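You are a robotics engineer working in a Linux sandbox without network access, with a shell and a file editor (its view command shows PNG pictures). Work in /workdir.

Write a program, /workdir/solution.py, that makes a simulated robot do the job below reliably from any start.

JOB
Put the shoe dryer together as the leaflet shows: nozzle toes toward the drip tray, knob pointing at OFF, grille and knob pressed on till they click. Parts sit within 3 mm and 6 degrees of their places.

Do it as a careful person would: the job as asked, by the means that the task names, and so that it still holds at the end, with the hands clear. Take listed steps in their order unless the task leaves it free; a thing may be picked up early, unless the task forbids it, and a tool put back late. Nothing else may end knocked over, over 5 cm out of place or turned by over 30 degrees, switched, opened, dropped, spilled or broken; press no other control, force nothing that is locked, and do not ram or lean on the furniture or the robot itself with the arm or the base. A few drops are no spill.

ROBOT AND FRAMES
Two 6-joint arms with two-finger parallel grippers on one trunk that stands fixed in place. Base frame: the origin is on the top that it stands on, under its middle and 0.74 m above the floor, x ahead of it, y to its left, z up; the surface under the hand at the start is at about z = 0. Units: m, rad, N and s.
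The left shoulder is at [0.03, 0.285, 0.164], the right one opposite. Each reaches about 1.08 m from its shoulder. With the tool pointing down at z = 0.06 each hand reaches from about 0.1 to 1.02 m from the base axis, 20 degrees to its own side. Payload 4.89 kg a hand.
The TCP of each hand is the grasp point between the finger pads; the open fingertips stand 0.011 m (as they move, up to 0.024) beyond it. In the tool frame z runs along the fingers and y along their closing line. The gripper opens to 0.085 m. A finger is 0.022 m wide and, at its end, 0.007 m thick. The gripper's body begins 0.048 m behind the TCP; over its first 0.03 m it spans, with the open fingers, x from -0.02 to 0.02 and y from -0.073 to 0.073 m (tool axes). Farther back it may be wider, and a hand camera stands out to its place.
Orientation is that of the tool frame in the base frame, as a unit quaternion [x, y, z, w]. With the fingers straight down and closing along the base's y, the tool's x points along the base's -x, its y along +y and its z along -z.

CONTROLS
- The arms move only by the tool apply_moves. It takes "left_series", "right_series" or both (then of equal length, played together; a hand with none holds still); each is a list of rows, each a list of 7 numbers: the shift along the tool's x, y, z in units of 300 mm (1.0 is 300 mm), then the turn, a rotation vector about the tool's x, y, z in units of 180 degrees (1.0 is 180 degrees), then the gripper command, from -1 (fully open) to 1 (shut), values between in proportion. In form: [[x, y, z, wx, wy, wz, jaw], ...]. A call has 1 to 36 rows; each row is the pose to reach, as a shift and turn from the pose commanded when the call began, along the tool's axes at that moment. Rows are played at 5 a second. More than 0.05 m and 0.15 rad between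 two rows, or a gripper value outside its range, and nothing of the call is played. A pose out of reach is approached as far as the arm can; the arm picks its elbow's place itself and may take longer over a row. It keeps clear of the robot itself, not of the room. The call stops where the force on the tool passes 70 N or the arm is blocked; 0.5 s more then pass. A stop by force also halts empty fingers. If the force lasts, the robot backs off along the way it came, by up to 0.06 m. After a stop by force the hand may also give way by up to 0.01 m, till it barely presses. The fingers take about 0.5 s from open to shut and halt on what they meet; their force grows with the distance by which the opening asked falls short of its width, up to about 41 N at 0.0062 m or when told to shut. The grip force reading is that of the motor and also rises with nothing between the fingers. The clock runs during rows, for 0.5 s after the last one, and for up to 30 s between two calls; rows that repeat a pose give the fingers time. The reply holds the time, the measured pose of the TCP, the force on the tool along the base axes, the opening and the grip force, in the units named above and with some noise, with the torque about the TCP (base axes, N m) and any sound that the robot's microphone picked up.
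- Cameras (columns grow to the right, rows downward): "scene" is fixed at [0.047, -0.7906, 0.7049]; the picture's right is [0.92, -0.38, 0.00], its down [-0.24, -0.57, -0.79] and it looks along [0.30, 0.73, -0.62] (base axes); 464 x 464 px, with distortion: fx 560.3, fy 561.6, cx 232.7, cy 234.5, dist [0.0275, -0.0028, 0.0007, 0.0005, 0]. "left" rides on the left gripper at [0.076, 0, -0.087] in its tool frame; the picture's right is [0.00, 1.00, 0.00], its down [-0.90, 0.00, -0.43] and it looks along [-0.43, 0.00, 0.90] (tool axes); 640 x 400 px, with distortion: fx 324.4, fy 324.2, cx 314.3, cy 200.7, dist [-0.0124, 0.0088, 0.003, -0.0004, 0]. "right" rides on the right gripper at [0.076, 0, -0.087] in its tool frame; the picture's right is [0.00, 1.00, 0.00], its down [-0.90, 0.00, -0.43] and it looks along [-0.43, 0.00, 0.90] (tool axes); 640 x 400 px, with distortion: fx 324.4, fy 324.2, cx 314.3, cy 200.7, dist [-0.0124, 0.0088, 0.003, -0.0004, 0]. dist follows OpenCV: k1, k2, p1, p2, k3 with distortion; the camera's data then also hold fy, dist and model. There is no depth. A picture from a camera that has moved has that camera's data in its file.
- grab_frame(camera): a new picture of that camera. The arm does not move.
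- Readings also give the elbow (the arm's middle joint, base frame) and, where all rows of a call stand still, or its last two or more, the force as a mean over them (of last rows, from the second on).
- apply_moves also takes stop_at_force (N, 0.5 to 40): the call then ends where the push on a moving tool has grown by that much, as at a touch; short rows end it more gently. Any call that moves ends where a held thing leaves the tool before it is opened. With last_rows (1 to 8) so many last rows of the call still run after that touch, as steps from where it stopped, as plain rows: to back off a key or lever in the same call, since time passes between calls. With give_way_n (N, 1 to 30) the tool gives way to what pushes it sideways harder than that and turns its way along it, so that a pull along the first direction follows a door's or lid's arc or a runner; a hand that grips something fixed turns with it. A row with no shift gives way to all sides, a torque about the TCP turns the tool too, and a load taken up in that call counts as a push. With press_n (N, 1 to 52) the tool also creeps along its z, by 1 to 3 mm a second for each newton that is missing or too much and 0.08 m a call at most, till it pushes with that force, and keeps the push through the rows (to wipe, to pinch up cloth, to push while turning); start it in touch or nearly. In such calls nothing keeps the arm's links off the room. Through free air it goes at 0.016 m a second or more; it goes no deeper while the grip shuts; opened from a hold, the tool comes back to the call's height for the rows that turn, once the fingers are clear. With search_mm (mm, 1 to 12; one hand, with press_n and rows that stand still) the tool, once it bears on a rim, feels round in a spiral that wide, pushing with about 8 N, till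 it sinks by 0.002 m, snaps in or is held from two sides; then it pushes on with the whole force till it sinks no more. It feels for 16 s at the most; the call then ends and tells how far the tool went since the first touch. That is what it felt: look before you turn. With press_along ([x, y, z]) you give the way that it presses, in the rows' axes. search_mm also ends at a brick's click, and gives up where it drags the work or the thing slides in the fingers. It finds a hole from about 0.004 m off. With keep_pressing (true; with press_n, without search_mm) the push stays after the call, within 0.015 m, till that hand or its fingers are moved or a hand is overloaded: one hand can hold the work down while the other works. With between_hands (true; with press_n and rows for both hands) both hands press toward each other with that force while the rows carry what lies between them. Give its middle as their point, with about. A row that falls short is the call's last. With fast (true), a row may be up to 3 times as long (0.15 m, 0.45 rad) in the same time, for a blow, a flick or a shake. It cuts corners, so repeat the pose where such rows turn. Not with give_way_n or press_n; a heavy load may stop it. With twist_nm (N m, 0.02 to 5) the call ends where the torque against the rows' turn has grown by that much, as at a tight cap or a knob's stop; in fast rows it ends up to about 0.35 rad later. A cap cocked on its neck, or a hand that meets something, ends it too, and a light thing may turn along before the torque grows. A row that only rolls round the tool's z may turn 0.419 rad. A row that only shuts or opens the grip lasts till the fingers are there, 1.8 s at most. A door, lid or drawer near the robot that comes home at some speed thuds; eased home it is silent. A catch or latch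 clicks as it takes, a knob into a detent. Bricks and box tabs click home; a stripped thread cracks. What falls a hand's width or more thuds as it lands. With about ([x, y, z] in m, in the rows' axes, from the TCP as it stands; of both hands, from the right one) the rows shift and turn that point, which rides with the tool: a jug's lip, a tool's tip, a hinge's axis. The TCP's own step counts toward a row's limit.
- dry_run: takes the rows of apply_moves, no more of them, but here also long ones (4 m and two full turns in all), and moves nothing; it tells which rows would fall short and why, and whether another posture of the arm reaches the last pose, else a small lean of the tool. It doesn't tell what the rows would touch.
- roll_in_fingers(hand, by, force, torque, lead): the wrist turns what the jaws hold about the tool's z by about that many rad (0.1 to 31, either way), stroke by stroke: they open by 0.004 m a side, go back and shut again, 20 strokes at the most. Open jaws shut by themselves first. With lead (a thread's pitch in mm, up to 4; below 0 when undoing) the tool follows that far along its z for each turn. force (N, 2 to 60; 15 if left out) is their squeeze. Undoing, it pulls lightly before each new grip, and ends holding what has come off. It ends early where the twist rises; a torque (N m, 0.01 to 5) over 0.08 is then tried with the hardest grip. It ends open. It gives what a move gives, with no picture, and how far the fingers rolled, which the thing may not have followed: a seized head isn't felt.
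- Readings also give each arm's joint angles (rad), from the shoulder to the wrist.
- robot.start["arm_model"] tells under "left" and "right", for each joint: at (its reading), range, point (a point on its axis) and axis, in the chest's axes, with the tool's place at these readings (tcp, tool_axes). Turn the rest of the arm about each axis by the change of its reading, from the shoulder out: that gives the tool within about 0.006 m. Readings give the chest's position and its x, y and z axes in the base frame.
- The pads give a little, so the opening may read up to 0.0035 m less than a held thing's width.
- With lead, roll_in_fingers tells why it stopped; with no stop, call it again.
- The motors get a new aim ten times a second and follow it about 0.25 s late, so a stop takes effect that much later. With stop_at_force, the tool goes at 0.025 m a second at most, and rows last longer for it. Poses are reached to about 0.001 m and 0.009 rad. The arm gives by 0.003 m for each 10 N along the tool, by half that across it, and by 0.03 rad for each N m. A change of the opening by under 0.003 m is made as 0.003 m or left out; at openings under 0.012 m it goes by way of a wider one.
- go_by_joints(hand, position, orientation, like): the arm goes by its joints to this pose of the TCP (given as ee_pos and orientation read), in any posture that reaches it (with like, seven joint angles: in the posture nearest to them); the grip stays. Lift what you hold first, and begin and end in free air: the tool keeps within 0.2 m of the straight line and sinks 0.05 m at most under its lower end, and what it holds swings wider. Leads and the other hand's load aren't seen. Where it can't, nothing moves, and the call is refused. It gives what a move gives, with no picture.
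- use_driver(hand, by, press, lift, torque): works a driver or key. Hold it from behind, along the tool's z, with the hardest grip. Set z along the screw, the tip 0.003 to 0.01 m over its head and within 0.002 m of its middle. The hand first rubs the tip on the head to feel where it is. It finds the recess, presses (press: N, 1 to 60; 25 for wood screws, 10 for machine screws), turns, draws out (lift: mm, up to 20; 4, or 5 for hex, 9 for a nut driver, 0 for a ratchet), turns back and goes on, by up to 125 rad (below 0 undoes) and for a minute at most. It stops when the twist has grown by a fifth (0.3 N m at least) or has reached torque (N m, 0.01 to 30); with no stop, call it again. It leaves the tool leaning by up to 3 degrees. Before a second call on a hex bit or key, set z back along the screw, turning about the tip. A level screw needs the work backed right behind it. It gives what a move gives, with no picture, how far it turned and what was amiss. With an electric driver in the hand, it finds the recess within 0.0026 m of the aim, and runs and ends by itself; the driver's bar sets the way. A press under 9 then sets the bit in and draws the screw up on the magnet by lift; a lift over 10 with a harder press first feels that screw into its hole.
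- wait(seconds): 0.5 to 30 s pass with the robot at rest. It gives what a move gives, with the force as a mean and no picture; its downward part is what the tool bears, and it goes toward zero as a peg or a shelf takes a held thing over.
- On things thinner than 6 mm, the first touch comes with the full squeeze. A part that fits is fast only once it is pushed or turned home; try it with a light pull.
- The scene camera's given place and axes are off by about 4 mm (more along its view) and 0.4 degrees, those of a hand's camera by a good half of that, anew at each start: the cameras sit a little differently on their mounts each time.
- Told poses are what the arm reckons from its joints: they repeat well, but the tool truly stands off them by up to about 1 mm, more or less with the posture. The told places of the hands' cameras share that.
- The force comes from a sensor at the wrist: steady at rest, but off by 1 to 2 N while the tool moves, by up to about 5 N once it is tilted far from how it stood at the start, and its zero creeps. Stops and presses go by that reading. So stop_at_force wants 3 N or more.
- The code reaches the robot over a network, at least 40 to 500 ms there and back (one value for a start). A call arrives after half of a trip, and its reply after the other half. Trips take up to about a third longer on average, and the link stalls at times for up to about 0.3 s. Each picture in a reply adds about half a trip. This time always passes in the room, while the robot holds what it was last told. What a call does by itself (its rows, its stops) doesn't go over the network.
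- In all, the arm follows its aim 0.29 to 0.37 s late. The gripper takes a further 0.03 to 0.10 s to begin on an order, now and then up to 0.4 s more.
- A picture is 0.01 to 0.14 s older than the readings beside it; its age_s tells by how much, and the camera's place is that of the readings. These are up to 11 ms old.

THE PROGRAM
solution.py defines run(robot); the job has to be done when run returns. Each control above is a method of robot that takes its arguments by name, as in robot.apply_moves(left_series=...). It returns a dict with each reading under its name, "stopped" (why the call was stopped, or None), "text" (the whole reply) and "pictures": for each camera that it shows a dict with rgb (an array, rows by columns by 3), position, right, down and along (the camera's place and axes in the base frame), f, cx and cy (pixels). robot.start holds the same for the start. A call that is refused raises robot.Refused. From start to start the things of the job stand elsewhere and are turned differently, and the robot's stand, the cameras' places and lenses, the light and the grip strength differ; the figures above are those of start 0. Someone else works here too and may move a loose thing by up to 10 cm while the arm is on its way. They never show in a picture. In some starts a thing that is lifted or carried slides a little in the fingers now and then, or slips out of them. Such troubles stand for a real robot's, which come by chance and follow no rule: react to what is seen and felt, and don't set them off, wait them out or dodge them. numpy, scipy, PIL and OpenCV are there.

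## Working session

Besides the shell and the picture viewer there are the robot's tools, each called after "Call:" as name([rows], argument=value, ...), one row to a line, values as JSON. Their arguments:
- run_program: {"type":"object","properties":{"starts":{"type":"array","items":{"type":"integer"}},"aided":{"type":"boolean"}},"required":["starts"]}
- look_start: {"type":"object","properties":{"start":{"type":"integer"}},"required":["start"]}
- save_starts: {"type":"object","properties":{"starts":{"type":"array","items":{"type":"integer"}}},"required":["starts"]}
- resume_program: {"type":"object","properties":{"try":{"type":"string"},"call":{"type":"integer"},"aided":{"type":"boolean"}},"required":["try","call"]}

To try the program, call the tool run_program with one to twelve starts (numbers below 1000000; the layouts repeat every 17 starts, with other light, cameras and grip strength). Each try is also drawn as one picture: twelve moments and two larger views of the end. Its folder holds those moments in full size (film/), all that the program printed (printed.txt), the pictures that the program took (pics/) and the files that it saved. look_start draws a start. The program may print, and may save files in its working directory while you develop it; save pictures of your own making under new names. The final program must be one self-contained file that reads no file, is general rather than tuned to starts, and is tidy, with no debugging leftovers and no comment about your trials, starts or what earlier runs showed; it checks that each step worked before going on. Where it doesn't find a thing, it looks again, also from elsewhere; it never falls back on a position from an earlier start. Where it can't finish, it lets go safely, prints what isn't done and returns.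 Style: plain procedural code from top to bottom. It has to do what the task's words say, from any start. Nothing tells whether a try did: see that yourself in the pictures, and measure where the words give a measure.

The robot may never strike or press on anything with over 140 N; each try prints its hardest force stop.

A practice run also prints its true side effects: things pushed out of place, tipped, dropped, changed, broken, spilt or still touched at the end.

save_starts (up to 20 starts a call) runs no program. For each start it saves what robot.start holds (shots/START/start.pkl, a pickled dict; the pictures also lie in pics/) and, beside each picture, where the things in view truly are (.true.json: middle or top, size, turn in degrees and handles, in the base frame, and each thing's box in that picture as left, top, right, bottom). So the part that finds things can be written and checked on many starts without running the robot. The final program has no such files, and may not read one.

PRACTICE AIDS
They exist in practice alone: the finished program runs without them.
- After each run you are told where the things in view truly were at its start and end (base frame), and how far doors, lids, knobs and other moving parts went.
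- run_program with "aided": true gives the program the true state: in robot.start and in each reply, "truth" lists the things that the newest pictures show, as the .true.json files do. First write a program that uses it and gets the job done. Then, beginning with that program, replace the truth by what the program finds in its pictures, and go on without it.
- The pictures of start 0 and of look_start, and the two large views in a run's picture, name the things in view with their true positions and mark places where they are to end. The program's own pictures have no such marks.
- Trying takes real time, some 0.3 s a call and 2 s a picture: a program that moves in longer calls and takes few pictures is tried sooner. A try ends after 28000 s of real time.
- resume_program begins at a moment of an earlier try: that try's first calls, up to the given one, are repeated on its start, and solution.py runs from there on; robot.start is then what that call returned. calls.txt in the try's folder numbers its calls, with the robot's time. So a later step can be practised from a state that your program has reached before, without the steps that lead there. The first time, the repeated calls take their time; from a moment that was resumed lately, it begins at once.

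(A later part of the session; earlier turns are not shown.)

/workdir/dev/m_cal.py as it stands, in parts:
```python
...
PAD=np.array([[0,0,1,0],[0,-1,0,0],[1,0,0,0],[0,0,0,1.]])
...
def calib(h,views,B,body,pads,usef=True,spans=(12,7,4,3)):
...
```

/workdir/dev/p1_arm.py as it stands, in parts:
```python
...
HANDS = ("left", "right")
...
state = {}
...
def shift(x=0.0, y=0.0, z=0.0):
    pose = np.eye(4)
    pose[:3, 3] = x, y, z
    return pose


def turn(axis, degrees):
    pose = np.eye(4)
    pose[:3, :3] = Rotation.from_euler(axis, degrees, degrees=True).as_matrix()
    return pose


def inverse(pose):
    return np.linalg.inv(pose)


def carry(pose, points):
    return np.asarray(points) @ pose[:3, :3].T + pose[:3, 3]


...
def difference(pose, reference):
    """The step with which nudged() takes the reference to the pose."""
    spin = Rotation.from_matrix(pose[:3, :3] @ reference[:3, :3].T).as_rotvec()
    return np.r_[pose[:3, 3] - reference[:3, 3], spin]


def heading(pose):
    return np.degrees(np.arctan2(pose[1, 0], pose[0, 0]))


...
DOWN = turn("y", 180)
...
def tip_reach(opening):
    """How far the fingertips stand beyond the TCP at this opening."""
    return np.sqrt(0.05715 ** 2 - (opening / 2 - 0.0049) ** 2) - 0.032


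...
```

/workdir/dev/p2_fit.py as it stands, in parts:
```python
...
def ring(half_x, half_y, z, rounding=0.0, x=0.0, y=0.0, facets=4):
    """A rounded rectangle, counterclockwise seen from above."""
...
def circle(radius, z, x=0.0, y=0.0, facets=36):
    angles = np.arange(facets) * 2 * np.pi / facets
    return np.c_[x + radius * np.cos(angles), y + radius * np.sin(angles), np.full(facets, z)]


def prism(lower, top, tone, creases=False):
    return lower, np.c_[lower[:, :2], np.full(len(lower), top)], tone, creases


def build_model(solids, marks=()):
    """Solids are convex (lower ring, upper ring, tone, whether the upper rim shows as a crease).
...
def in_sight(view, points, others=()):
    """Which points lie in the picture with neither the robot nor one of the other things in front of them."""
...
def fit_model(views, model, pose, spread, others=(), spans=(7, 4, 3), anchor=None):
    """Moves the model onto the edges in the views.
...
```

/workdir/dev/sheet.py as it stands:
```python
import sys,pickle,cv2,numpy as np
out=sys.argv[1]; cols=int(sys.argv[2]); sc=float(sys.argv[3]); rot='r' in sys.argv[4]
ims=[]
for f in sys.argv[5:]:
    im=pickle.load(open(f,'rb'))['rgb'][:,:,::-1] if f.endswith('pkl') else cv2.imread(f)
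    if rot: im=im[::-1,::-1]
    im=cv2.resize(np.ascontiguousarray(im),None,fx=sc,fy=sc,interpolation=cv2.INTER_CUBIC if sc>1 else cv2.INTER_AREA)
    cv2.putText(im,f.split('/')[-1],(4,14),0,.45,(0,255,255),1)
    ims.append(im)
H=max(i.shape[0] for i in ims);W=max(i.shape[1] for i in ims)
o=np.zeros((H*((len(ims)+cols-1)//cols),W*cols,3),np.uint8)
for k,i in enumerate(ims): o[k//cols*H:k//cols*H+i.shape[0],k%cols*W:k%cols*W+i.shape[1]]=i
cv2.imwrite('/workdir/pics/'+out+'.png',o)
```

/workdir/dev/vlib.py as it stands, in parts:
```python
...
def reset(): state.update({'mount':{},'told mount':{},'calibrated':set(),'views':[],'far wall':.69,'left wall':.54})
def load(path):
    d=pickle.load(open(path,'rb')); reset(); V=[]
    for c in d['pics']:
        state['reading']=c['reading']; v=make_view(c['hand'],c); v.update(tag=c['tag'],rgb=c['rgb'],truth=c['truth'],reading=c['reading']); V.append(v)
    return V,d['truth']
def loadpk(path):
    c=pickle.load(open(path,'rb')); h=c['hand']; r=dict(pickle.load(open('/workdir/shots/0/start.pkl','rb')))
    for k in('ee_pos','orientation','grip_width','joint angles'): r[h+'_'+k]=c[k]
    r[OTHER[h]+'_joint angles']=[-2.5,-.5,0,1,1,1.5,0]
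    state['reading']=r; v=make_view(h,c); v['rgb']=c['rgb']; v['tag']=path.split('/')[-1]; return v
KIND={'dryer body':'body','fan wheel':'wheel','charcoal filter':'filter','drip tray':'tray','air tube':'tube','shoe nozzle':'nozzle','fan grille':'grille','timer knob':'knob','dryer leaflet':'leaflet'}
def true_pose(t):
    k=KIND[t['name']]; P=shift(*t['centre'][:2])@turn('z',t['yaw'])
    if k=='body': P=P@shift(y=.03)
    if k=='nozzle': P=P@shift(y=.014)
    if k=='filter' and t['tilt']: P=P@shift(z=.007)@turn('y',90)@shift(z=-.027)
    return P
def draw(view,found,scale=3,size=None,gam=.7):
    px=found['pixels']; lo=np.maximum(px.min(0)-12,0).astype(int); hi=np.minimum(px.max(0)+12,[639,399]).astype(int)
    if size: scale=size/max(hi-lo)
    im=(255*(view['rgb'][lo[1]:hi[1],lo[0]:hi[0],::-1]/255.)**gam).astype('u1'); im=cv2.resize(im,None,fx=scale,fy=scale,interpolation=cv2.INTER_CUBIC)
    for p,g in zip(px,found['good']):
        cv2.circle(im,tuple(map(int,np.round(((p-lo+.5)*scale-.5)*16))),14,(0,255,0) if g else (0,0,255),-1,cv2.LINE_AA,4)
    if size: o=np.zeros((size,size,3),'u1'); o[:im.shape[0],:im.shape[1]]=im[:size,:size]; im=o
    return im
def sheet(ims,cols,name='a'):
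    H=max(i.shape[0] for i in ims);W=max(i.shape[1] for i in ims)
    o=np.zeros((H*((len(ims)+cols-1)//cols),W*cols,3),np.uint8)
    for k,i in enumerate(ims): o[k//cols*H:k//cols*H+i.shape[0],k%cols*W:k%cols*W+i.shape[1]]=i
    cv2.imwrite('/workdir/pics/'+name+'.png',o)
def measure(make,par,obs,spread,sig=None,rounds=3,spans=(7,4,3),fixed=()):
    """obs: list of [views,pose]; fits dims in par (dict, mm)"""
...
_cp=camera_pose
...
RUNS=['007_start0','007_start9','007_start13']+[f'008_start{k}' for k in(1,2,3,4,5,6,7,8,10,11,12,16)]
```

```bash
cd /workdir
cat > dev/mk_cache.py <<'EOF'
import sys; sys.argv=sys.argv[:1]
exec(open('/workdir/dev/m_cal.py').read())
body=build_model([prism(ring(.1598,.0598,.0045,.0118),.0594,'pale'),prism(ring(.148,.0325,.002,y=-.0875),.0244,'pale')]+[prism(ring(.0145,.0225,.06,.0062,x=x),.077,'dark') for x in(.12,-.12)],[(ring(.00736,.0354,.0595,x=-.07),'dark'),(circle(.0359,.0595),'dark')])
pads=build_model([prism(ring(.0171,.0025,.0112,x=-.0094,y=s*.0467),.0113,'pale') for s in(1,-1)])
C={}
def fin(V,P):
    for h in HANDS:
        vs=[v for v in V if v['hand']==h and v['opening']>.084]; B,out=calib(h,vs,P,body,pads)
        print(h,(difference(state['mount'][h],state['told mount'][h])*1000).round(1),(difference(B,P)*1000).round(1),len(out),np.mean([o[2]['support'] for o in out]).round(2))
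    for v in V: v['camera']=_cp(v); v['image']=None; v['cover']=v['cover'].astype(np.float16)
for f in RUNS:
    V,T=load(f'runs/{f}/data.pkl'); fin(V,true_pose([t for t in T if t['name']=='dryer body'][0])); C[f]=(V,T)
for f in['009_start5','010_start5']:
    if f[2]=='9':
        V,_=load(f'runs/{f}/data.pkl')
        for v in V: v['camera']=v['tool']@M5[v['hand']]; v['image']=None
    C[f]=(V,[])
    if f[2]!='9':
        V,_=load(f'runs/{f}/data.pkl')
        for v in V: v['camera']=v['tool']@M5[v['hand']]; v['image']=None
        C[f]=(V,[])
    continue
EOF
python3 - <<'EOF'
s=open('/workdir/dev/mk_cache.py').read()
s=s[:s.index("for f in['009")].replace("C[f]=(V,T)","C[f]=(V,T)\n    if f=='008_start5': M5=dict(state['mount'])")
s+='''for f in['009_start5','010_start5']:
    V,_=load(f'runs/{f}/data.pkl')
    for v in V: v['camera']=v['tool']@M5[v['hand']]; v['image']=None
    C[f]=(V,[])
reset(); V=[loadpk(p) for p in sorted(glob.glob('runs/006_start5/*.pkl')+glob.glob('runs/005_start5/*_t?.pkl'))]
for v in V: v['camera']=v['tool']@M5[v['hand']]; v['image']=None
C['006']=(V,C['008_start5'][1])
pickle.dump(C,open('dev/cache.pkl','wb'))
'''
open('/workdir/dev/mk_cache.py','w').write(s)
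EOF
cat >> dev/vlib.py <<'EOF'
def cached():
    C=pickle.load(open('/workdir/dev/cache.pkl','rb'))
    for V,T in C.values():
        for v in V: v['image']=cv2.GaussianBlur(np.asarray(v['rgb'],np.float32),(0,0),.6)
    return C
EOF
python3 dev/mk_cache.py | tail -8; ls -la dev/cache.pkl; free -g | head -2
cat > dev/m_parts.py <<'EOF'
exec(open('/workdir/dev/vlib.py').read())
C=cached()
def loft(y0,z0,y1,z1,hx,rr):
    L=np.hypot(y0-y1,z0-z1)/2
    return carry(shift(0,(y0+y1)/2,(z0+z1)/2)@turn('x',np.degrees(np.arctan2(z0-z1,y0-y1))),ring(hx,L,0,min(rr,hx-1e-4,L-1e-4),facets=3))
def nozzle(p):
    R=[ring(.018,.026,z,p['r0'],facets=3) for z in(0,p['z1'])]+[loft(*[p[k+str(i)] for k in('by','bz','fy','fz','hx','r')]) for i in range(2,7)]
    return build_model([(a,b,'blue',False) for a,b in zip(R,R[1:])])
NP=dict(r0=9,z1=22)
for i,row in enumerate([(22,45,-24,42,20,13),(12,66,-27,57,21,15),(-2,84,-33,68,20.5,14),(-22,96,-42,76,18,11),(-42,99,-52,83,13,7)]): NP.update({k+str(i+2):x for k,x in zip(('by','bz','fy','fz','hx','r'),row)})
MK={'tube':(lambda p:build_model([prism(ring(p['a'],p['b'],p['z0'],p['r']),p['h'],'dark',True),prism(ring(p['sa'],p['sb'],p['h'],p['sr']),p['top'],'dark')],[(ring(p['ia'],p['ib'],p['top']+1e-4,p['ir']),'dark')]),dict(a=18,b=26,r=9,z0=0,h=75,sa=14.5,sb=22.5,sr=6.2,top=93,ia=12.5,ib=20.5,ir=4.5)),
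'wheel':(lambda p:build_model([prism(circle(p['r'],p['z0']),p['h'],'red'),prism(circle(p['hr'],p['h'],facets=20),p['top'],'any',True)]),dict(r=32,z0=0,h=3,hr=8,top=27)),
'grille':(lambda p:build_model([prism(circle(p['pr'],0),p['z0'],'dark'),prism(circle(p['r'],p['z0']),p['h'],'dark'),prism(circle(p['hr'],p['h'],facets=20),p['top'],'any')],[(circle(p['ir'],p['h']+1e-4),'light')]),dict(r=41,pr=35,z0=6,h=10,hr=9,top=24,ir=33)),
'knob':(lambda p:build_model([prism(circle(p['r'],p['z0'],facets=28),p['h'],'dark')],[(ring(p['w'],(p['y1']-p['y0'])/2,p['pz'],y=(p['y1']+p['y0'])/2),'light')]),dict(r=15.3,z0=0,h=19.5,w=1.5,y0=2,y1=15.5,pz=20.2)),
'filter':(lambda p:build_model([prism(ring(p['a'],p['b'],p['z0']),p['h'],'green',True)]),dict(a=7,b=35,z0=0,h=54)),
'tray':(lambda p:build_model([(ring(p['a0'],p['b0'],p['z0'],p['r']),ring(p['a'],p['b'],p['h'],p['r']),'blue',False)]),dict(a=130,b=22.5,a0=130,b0=22.5,r=5,z0=0,h=22)),
'nozzle':(nozzle,NP)}
for kind in sys.argv[1:]:
    make,par=MK[kind]; m=make({k:v/1000 for k,v in par.items()}); obs=[]
    for f,(V,T) in C.items():
        for t in T:
            if KIND.get(t['name'])!=kind or t['tilt']: continue
            P=true_pose(t); vs=[]
            for v in V:
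                if f=='006' and not(v['tag'].startswith('body') or '_t' in v['tag']): continue
                c=carry(P,m['corners'])
                if in_sight(v,c).mean()>.85 and np.linalg.norm(v['camera'][:3,3]-P[:3,3])<(.42 if f!='006' else .5):
                    r=fit_model([v],m,P,[.001,.001,.0003,.001,.001,.02],spans=(5,3))
                    if r['support']>.5: vs.append(v)
            if len(vs)>1: obs.append([vs,P])
    P0=[o[1] for o in obs]
    res=measure(make,par,obs,[.001,.001,.0002,.001,.001,.02],rounds=4,sig=1.5 if kind!='nozzle' else 1,spans=(5,3))
    D=np.array([np.r_[(inverse(p)@o[1])[:3,3]*1000,heading(inverse(p)@o[1])] for p,o in zip(P0,obs)]); print(kind,len(obs),D.mean(0).round(2),D.std(0).round(2))
    L=[(np.linalg.norm(v['camera'][:3,3]-o[1][:3,3]),v,f) for o,r in zip(obs,res) for v,f in zip(o[0],r['each']) if f]; L.sort(key=lambda x:x[0])
    sheet([draw(v,f,size=250) for d,v,f in L[:24:3]+L[len(L)//2:][:24:3]],8,kind)
EOF
time python3 dev/m_parts.py tube wheel grille knob filter tray nozzle; python3 dev/sheet.py a 1 0.9 n pics/{tube,wheel,grille,knob}.png; python3 dev/sheet.py b 1 0.9 n pics/{filter,tray,nozzle}.png
```

```text
left [-0.2  2.   1.5 -2.3 -1.   1.1] [-0.5 -0.3  0.   0.   0.   3.1] 11 0.97
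right [ 0.3 -1.8 -2.5 -1.4 -4.1 -0.8] [-0.5 -0.8  0.   0.   0.   2.1] 11 0.97
left [ 0.6 -0.7 -0.5  1.3 -0.2  2.2] [-1.1  0.5  0.   0.   0.  -2.3] 10 0.94
right [ 0.6  1.9 -0.   2.7 -2.5 -2.4] [-0.2  0.9  0.   0.   0.  -3.7] 14 0.95
left [ 0.6 -1.8  2.9  3.3 -0.5  3.1] [-0.4 -0.2  0.   0.   0.   5.4] 13 0.96
right [ 0.6  1.5 -0.7 -3.1 -1.9  1.3] [-0.2 -0.1  0.   0.   0.   5. ] 10 0.96
left [ 1.3 -1.2 -2.9 -0.5 -2.9 -0.7] [-0.4 -1.   0.   0.   0.  -1.7] 9 0.95
right [-1.1  0.1  2.1  0.3 -8.   0.8] [ 0.2  0.   0.   0.   0.  -0.1] 8 0.94
-rw-r--r-- 1 agent agent 760443101 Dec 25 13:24 dev/cache.pkl
               total        used        free      shared  buff/cache   available
Mem:               3           0           2           0           1           3
a=17.96(0.02) b=25.97(0.02) r=9.97(0.08) z0=-0.42(0.11) h=75.18(0.07) sa=13.64(0.05) sb=21.47(0.06) sr=2.94(0.21) top=94.49(0.06) ia=11.97(0.02) ib=20.03(0.03) ir=3.76(0.12) support 0.7
tube 27 [ 0.08  0.1   0.11 -0.08] [0.41 0.49 0.18 0.42]
r=32.06(0.03) z0=-0.18(0.14) h=2.74(0.13) hr=7.99(0.02) top=26.39(0.13) support 0.93
wheel 4 [ 0.13 -0.42 -0.01  0.28] [0.2  0.44 0.11 0.37]
r=41.08(0.04) pr=35.00(1.50) z0=5.59(0.25) h=8.67(0.16) hr=9.08(0.05) top=22.59(0.28) ir=31.44(0.11) support 0.62
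grille 3 [-0.3   0.23 -0.03  0.25] [0.15 0.38 0.07 0.08]
r=15.29(0.03) z0=-1.39(0.15) h=18.23(0.13) w=1.58(0.04) y0=1.00(0.12) y1=14.97(0.15) pz=20.31(0.13) support 0.96
knob 11 [ 0.01 -0.32 -0.02  0.11] [0.48 0.39 0.14 0.34]
a=6.97(0.02) b=34.68(0.04) z0=-0.17(0.21) h=53.37(0.10) support 0.87
filter 9 [-0.37  0.21 -0.01  0.12] [0.46 0.28 0.16 0.33]
a=130.38(0.23) b=21.91(0.11) a0=130.12(0.94) b0=22.07(0.16) r=3.66(0.62) z0=-2.81(0.86) h=20.29(0.37) support 0.93
tray 2 [ 0.26  0.6  -0.12 -0.07] [0.41 0.08 0.19 0.17]
r0=9.39(0.10) z1=22.85(0.43) by2=21.39(0.20) bz2=45.88(0.39) fy2=-25.07(0.30) fz2=41.27(0.80) hx2=19.75(0.07) r2=12.81(0.33) by3=11.40(0.19) bz3=66.30(0.34) fy3=-28.79(0.48) fz3=56.79(0.83) hx3=20.47(0.06) r3=14.09(0.21) by4=-2.87(0.30) bz4=83.25(0.27) fy4=-32.91(0.52) fz4=67.97(0.69) hx4=20.71(0.05) r4=12.30(0.30) by5=-22.15(0.36) bz5=95.32(0.27) fy5=-43.27(0.34) fz5=76.30(0.39) hx5=18.93(0.05) r5=10.66(0.47) by6=-42.10(0.44) bz6=99.49(0.37) fy6=-52.93(0.14) fz6=83.93(0.33) hx6=13.35(0.14) r6=8.01(0.44) support 0.85
nozzle 16 [-0.11 -0.15  0.08  0.05] [0.64 0.62 0.18 0.6 ]
real	0m8.018s
user	0m7.001s
sys	0m1.194s
```

View /workdir/pics/a.png

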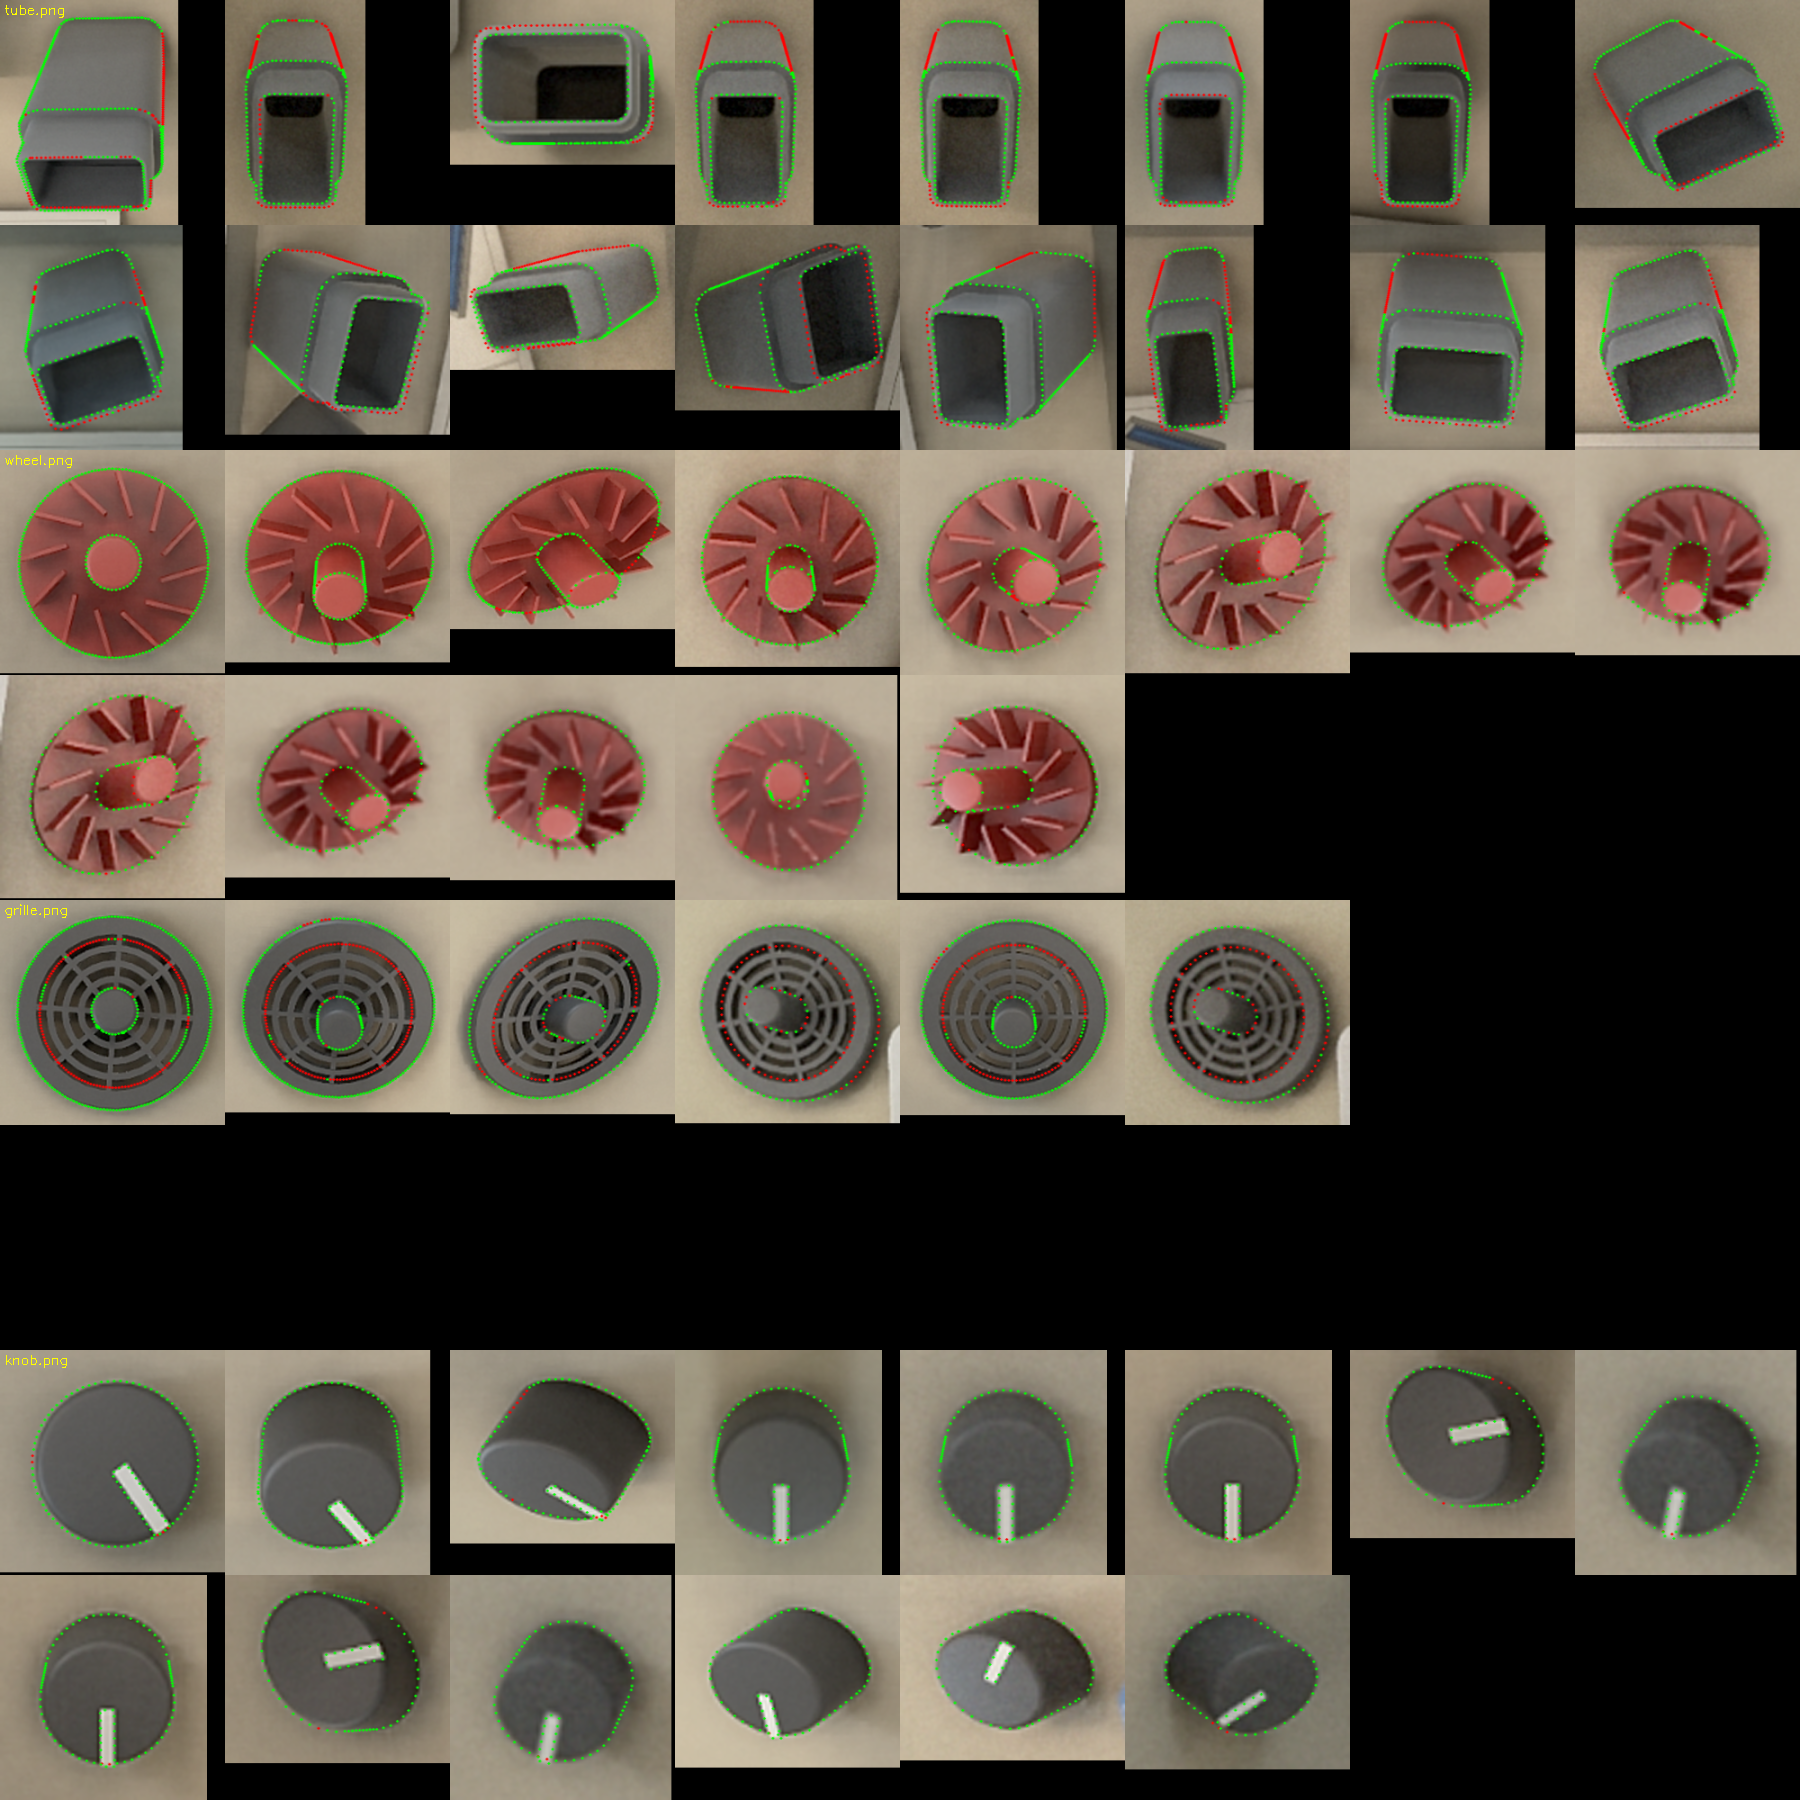

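View /workdir/pics/b.png

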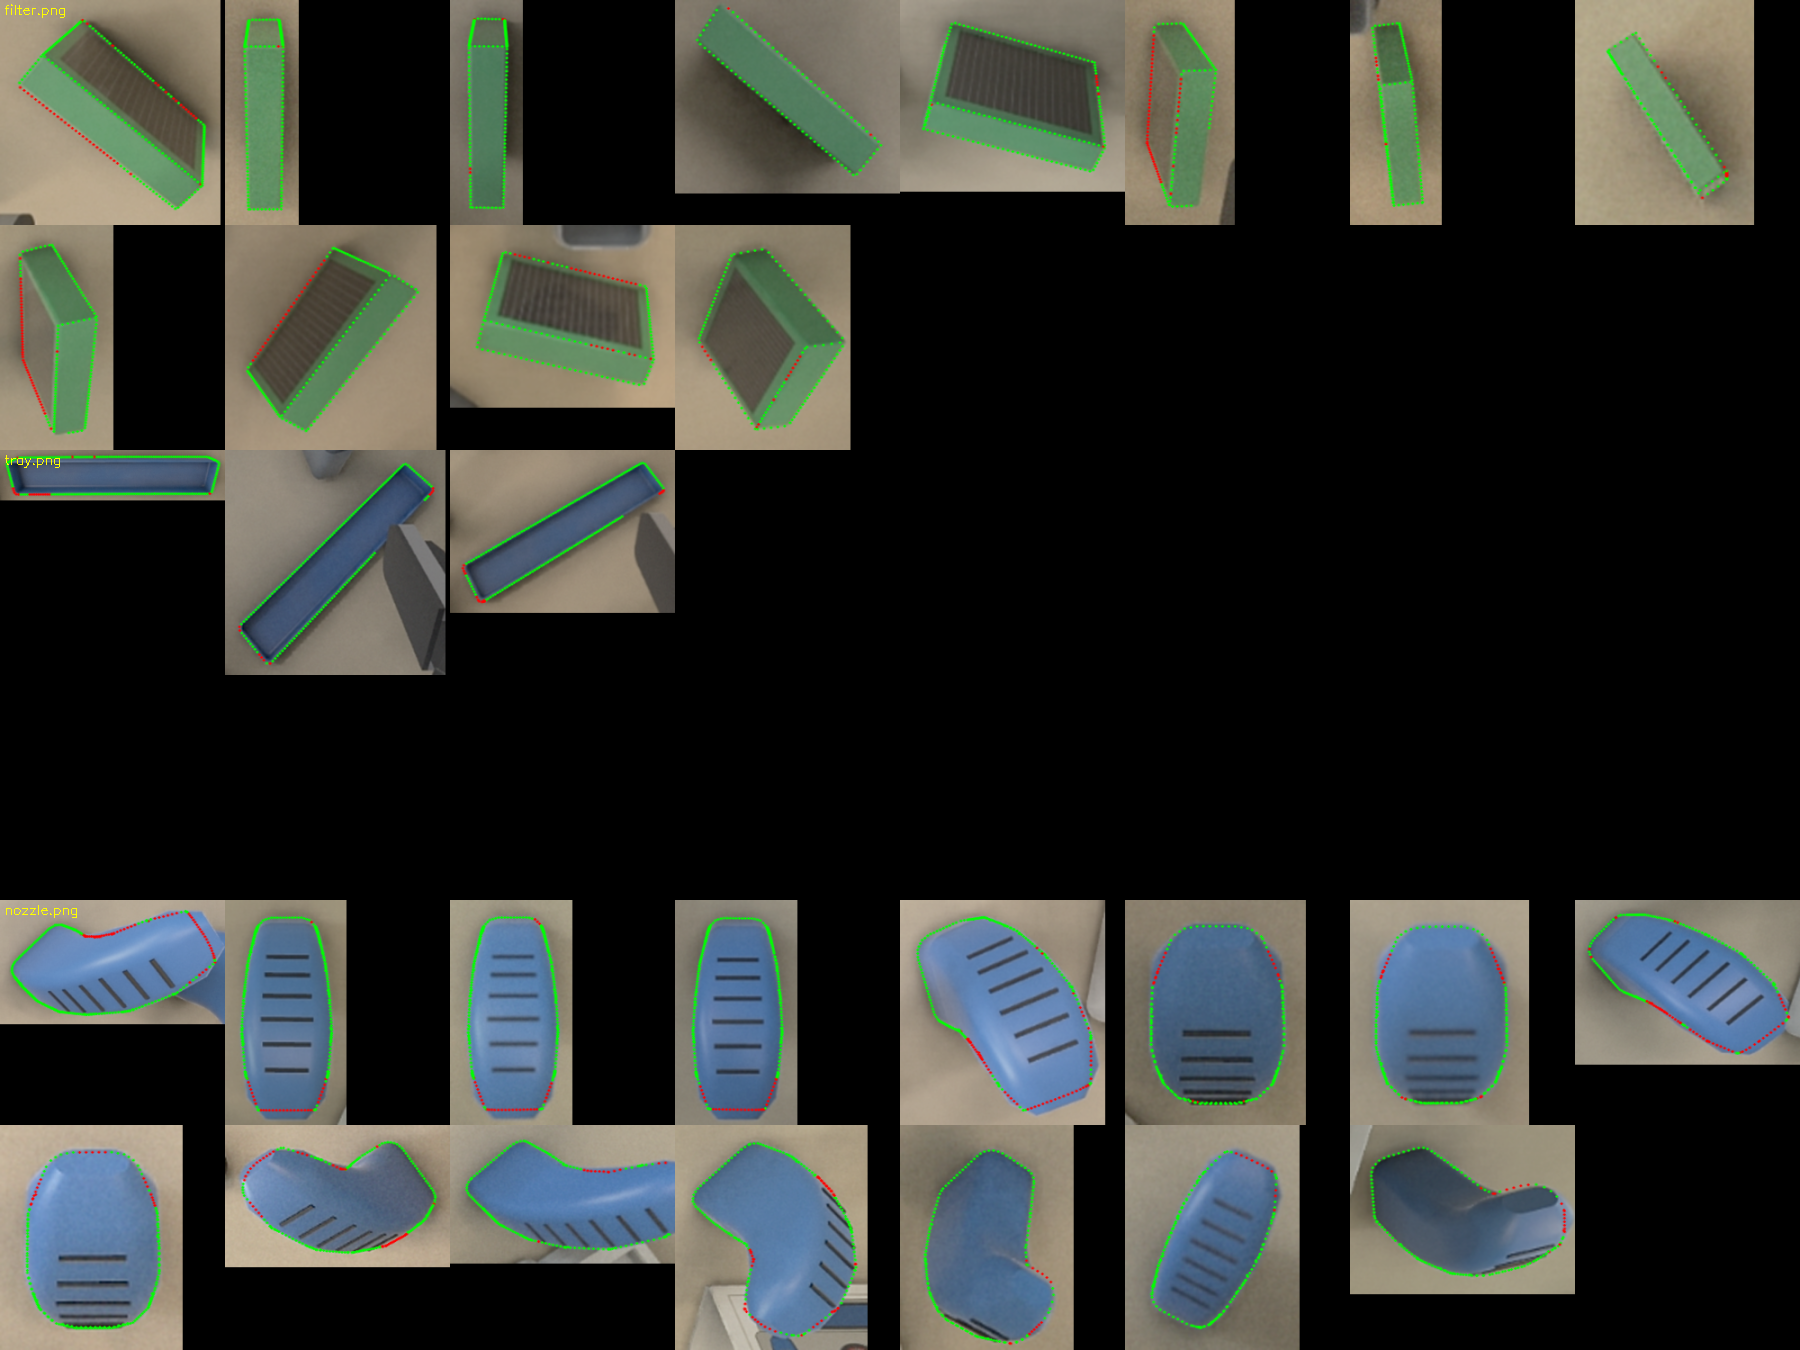

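```bash
cd /workdir; cat > dev/t1.py <<'EOF'
exec(open('/workdir/dev/vlib.py').read())
ims=[]
for f,box in (('nozzle_side-90',(140,20,370,210)),('nozzle_side0',(140,20,370,210)),('nozzle_under',(140,20,500,330)),('nozzle_held',(200,150,440,400)),('tube_side-90',(150,20,360,220)),('tube_under',(140,20,500,330))):
    c=pickle.load(open(f'runs/006_start5/{f}.pkl','rb')); im=c['rgb'][box[1]:box[3],box[0]:box[2],::-1]; s=520/max(im.shape[:2]); ims.append(cv2.resize((255*(im/255.)**.7).astype('u1'),None,fx=s,fy=s,interpolation=cv2.INTER_CUBIC))
sheet(ims,3)
EOF
python3 dev/t1.py
```

```text
(no output)
```

View /workdir/pics/a.png

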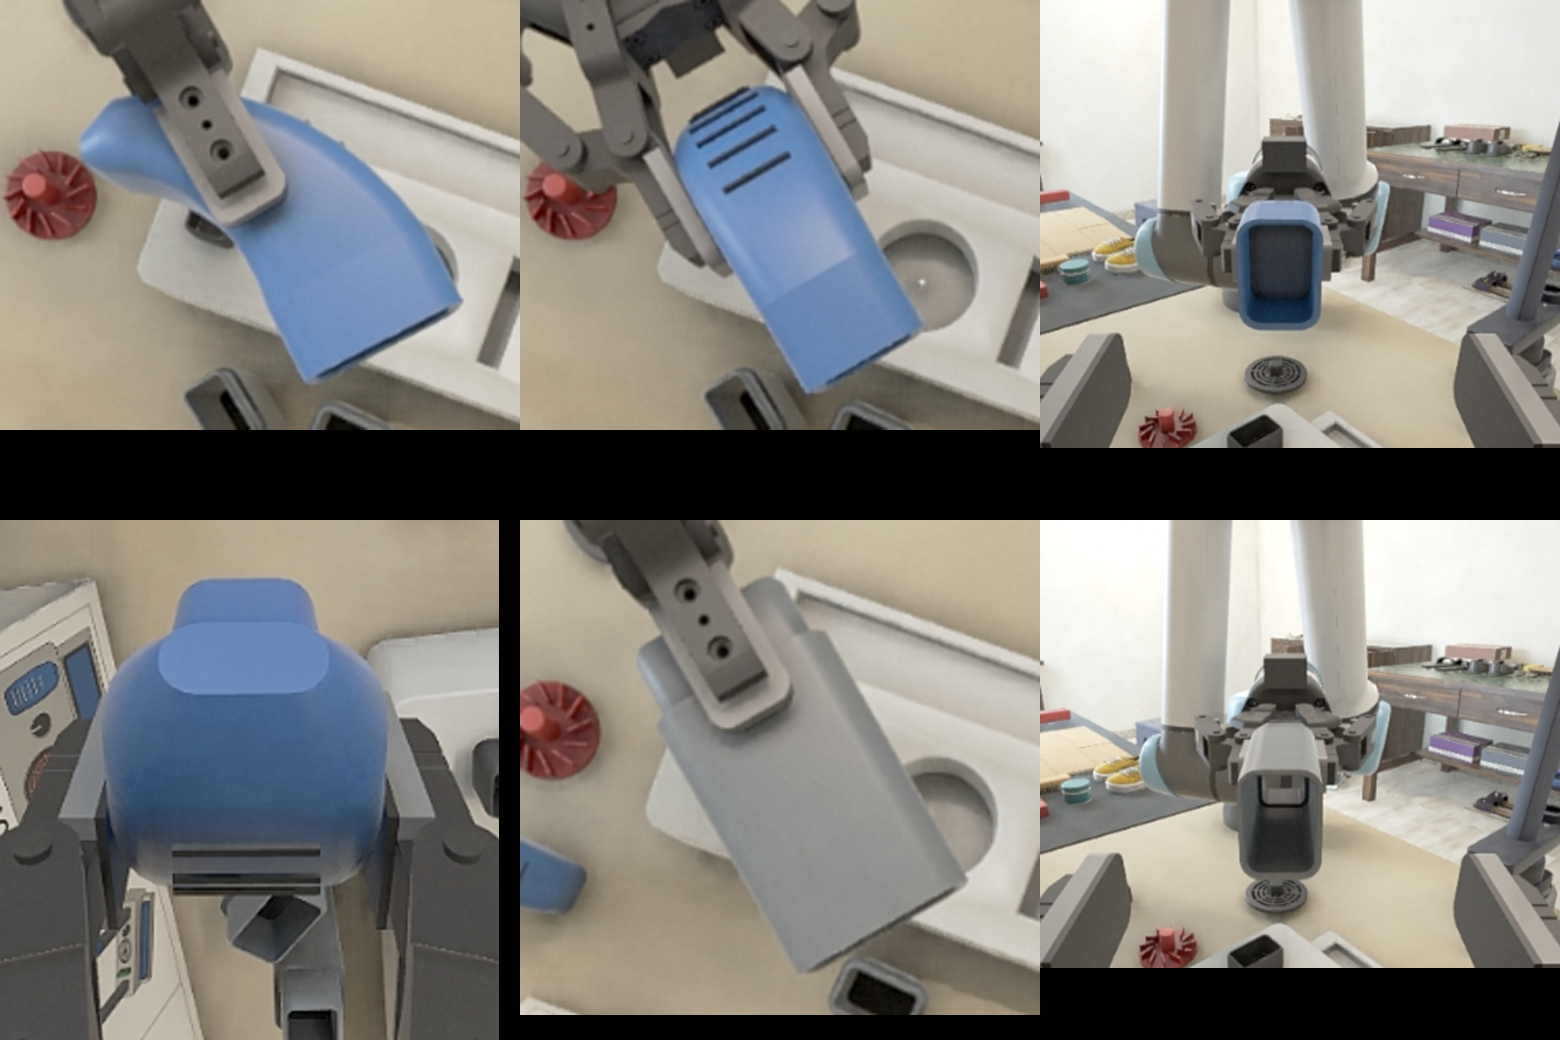

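```bash
cd /workdir; python3 - <<'EOF'
s=open('dev/m_parts.py').read()
s=s.replace("for i in range(2,7)]","for i in range(2,9)]").replace("NP=dict(r0=9,z1=22)","NP=dict(r0=10,z1=25)")
s=s.replace("[(22,45,-24,42,20,13),(12,66,-27,57,21,15),(-2,84,-33,68,20.5,14),(-22,96,-42,76,18,11),(-42,99,-52,83,13,7)]","[(21.5,45,-25,42,19.7,12.8),(12,65.5,-27.5,56,20.5,13.5),(-2,82.7,-32,67,20.8,13),(-18,93.5,-39,75.5,20,12),(-33,98.5,-46,81,18,10),(-44,99,-51.5,84.5,14.5,7.5),(-50,97,-54,87,10.5,5)]")
s=s.replace("""prism(ring(p['a'],p['b'],p['z0'],p['r']),p['h'],'dark',True),prism(ring(p['sa'],p['sb'],p['h'],p['sr']),p['top'],'dark')],[(ring(p['ia'],p['ib'],p['top']+1e-4,p['ir']),'dark')]),dict(a=18,b=26,r=9,z0=0,h=75,sa=14.5,sb=22.5,sr=6.2,top=93,ia=12.5,ib=20.5,ir=4.5)""","""prism(ring(p['a'],p['b'],p['z0'],p['r']),p['h'],'slate',True),prism(ring(p['sa'],p['sb'],p['h'],p['sr']),p['t0'],'slate'),(ring(p['sa'],p['sb'],p['t0'],p['sr']),ring(p['ta'],p['tb'],p['top'],p['tr']),'slate',False)],[(ring(p['ia'],p['ib'],p['top']+1e-4,p['ir']),'dark')]),dict(a=18,b=26,r=10,z0=0,h=75,sa=14.5,sb=22.5,sr=6.2,t0=92,ta=13,tb=21,tr=4.7,top=95,ia=12,ib=20,ir=3.8)""")
s=s.replace("C=cached()","C=cached(); TONES['slate']=(-1.4,0,.9)")
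s=s.replace("'light')]),dict(r=41","'any')]),dict(r=41").replace("h=10,hr=9,top=24,ir=33","h=9.5,hr=9,top=23,ir=32")
s=s.replace("if len(vs)>1: obs.append([vs,P])","if len(vs)>(1 if kind in('tube','nozzle') else 0): obs.append([vs,P])").replace("(.42 if f!='006' else .5)","(.47 if f!='006' else .5)")
s=s.replace("    P0=[o[1]","""    if kind=='nozzle':
        for f,tag,P in [('010_start5','held shoe nozzle',None),('010_start5','over shoe nozzle',None),('010_start5','after shoe nozzle',shift(.333,.174,.21)@turn('z',-91))]:
            v=[v for v in C[f][0] if v['tag']==tag][0]
            if P is None: P=v['tool']@inverse(shift(0,0,.047+tip_reach(.041))@turn('z',90)@DOWN)
            obs.append([[v],fit_model([v],m,P,[.001,.001,.001,.01,.01,.01],spans=(12,6,3))['pose']])
        v=[v for v in C['006'][0] if v['tag']=='nozzle_held.pkl'][0]
        best=max((fit_model([v],m,v['tool']@inverse(shift(0,y,z)@turn('z',-90)@DOWN),[.002,.002,.002,.03,.03,.03],spans=(20,12,6,3)) for y in(-.02,-.014,-.008) for z in(.062,.068,.074)),key=lambda r:r['support'])
        print((inverse(best['pose'])@v['tool']).round(3),best['support']); obs.append([[v],best['pose']])
    P0=[o[1]""")
s=s.replace("L[:24:3]+L[len(L)//2:][:24:3]","L[:4]+L[4:28:3]+L[len(L)//2:][:12:3]")
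open('dev/m_parts.py','w').write(s)
EOF
time python3 dev/m_parts.py tube wheel grille knob filter tray nozzle; python3 dev/sheet.py a 1 0.9 n pics/{tube,nozzle}.png
```

```text
a=18.00(0.01) b=25.99(0.02) r=9.88(0.06) z0=-0.64(0.09) h=74.99(0.05) sa=14.67(0.03) sb=22.63(0.03) sr=6.21(0.10) t0=90.81(0.07) ta=12.39(0.05) tb=20.17(0.05) tr=4.11(0.23) top=95.08(0.04) ia=11.85(0.01) ib=19.90(0.02) ir=3.56(0.08) support 0.86
tube 50 [ 0.01  0.1  -0.03  0.06] [0.46 0.48 0.29 0.38]
r=31.99(0.02) z0=-0.19(0.10) h=2.90(0.09) hr=7.98(0.02) top=26.55(0.10) support 0.96
wheel 15 [ 0.07  0.12 -0.01  0.08] [0.5  0.73 0.19 0.29]
r=40.87(0.02) pr=35.00(1.50) z0=5.06(0.15) h=9.70(0.09) hr=9.12(0.04) top=22.91(0.17) ir=32.82(0.02) support 0.91
grille 16 [-0.19 -0.14  0.03  0.04] [0.4  0.51 0.15 0.12]
r=15.32(0.03) z0=-1.40(0.14) h=18.13(0.12) w=1.61(0.04) y0=0.95(0.11) y1=14.91(0.13) pz=20.28(0.12) support 0.97
knob 16 [-0.02 -0.19 -0.02  0.07] [0.51 0.37 0.12 0.28]
a=6.95(0.02) b=34.67(0.03) z0=-0.03(0.20) h=53.45(0.10) support 0.84
filter 15 [-0.23  0.22 -0.    0.13] [0.49 0.28 0.15 0.34]
a=129.58(0.14) b=21.63(0.08) a0=129.35(0.22) b0=22.25(0.07) r=4.01(0.37) z0=-0.02(0.37) h=20.80(0.26) support 0.95
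tray 12 [-0.36  0.45 -0.11  0.  ] [0.69 0.6  0.14 0.28]
[[ 0.001  1.     0.001 -0.   ]
 [ 1.    -0.001 -0.011 -0.006]
 [-0.011  0.001 -1.     0.062]
 [ 0.     0.     0.     1.   ]] 0.05660377358490566
r0=9.69(0.09) z1=24.09(0.38) by2=20.75(0.20) bz2=44.35(0.45) fy2=-25.10(0.28) fz2=41.81(0.80) hx2=19.56(0.06) r2=11.42(0.33) by3=12.01(0.20) bz3=65.05(0.34) fy3=-28.85(0.37) fz3=55.57(0.80) hx3=20.18(0.05) r3=13.27(0.18) by4=-2.11(0.26) bz4=82.08(0.25) fy4=-32.52(0.46) fz4=67.31(0.68) hx4=20.82(0.04) r4=12.13(0.21) by5=-17.56(0.35) bz5=93.08(0.26) fy5=-40.24(0.45) fz5=74.87(0.54) hx5=19.39(0.04) r5=10.87(0.38) by6=-33.25(0.37) bz6=97.87(0.25) fy6=-46.55(0.25) fz6=79.67(0.29) hx6=18.22(0.05) r6=9.00(0.34) by7=-42.90(0.37) bz7=98.08(0.32) fy7=-51.14(0.21) fz7=84.23(0.31) hx7=14.46(0.10) r7=7.17(0.44) by8=-49.95(0.22) bz8=96.47(0.30) fy8=-54.19(0.07) fz8=87.25(0.23) hx8=9.75(0.19) r8=4.59(0.40) support 0.88
nozzle 26 [-0.09 -0.06 -0.03 -0.03] [0.56 0.57 0.16 0.49]
real	0m13.113s
user	0m13.092s
sys	0m1.498s
```

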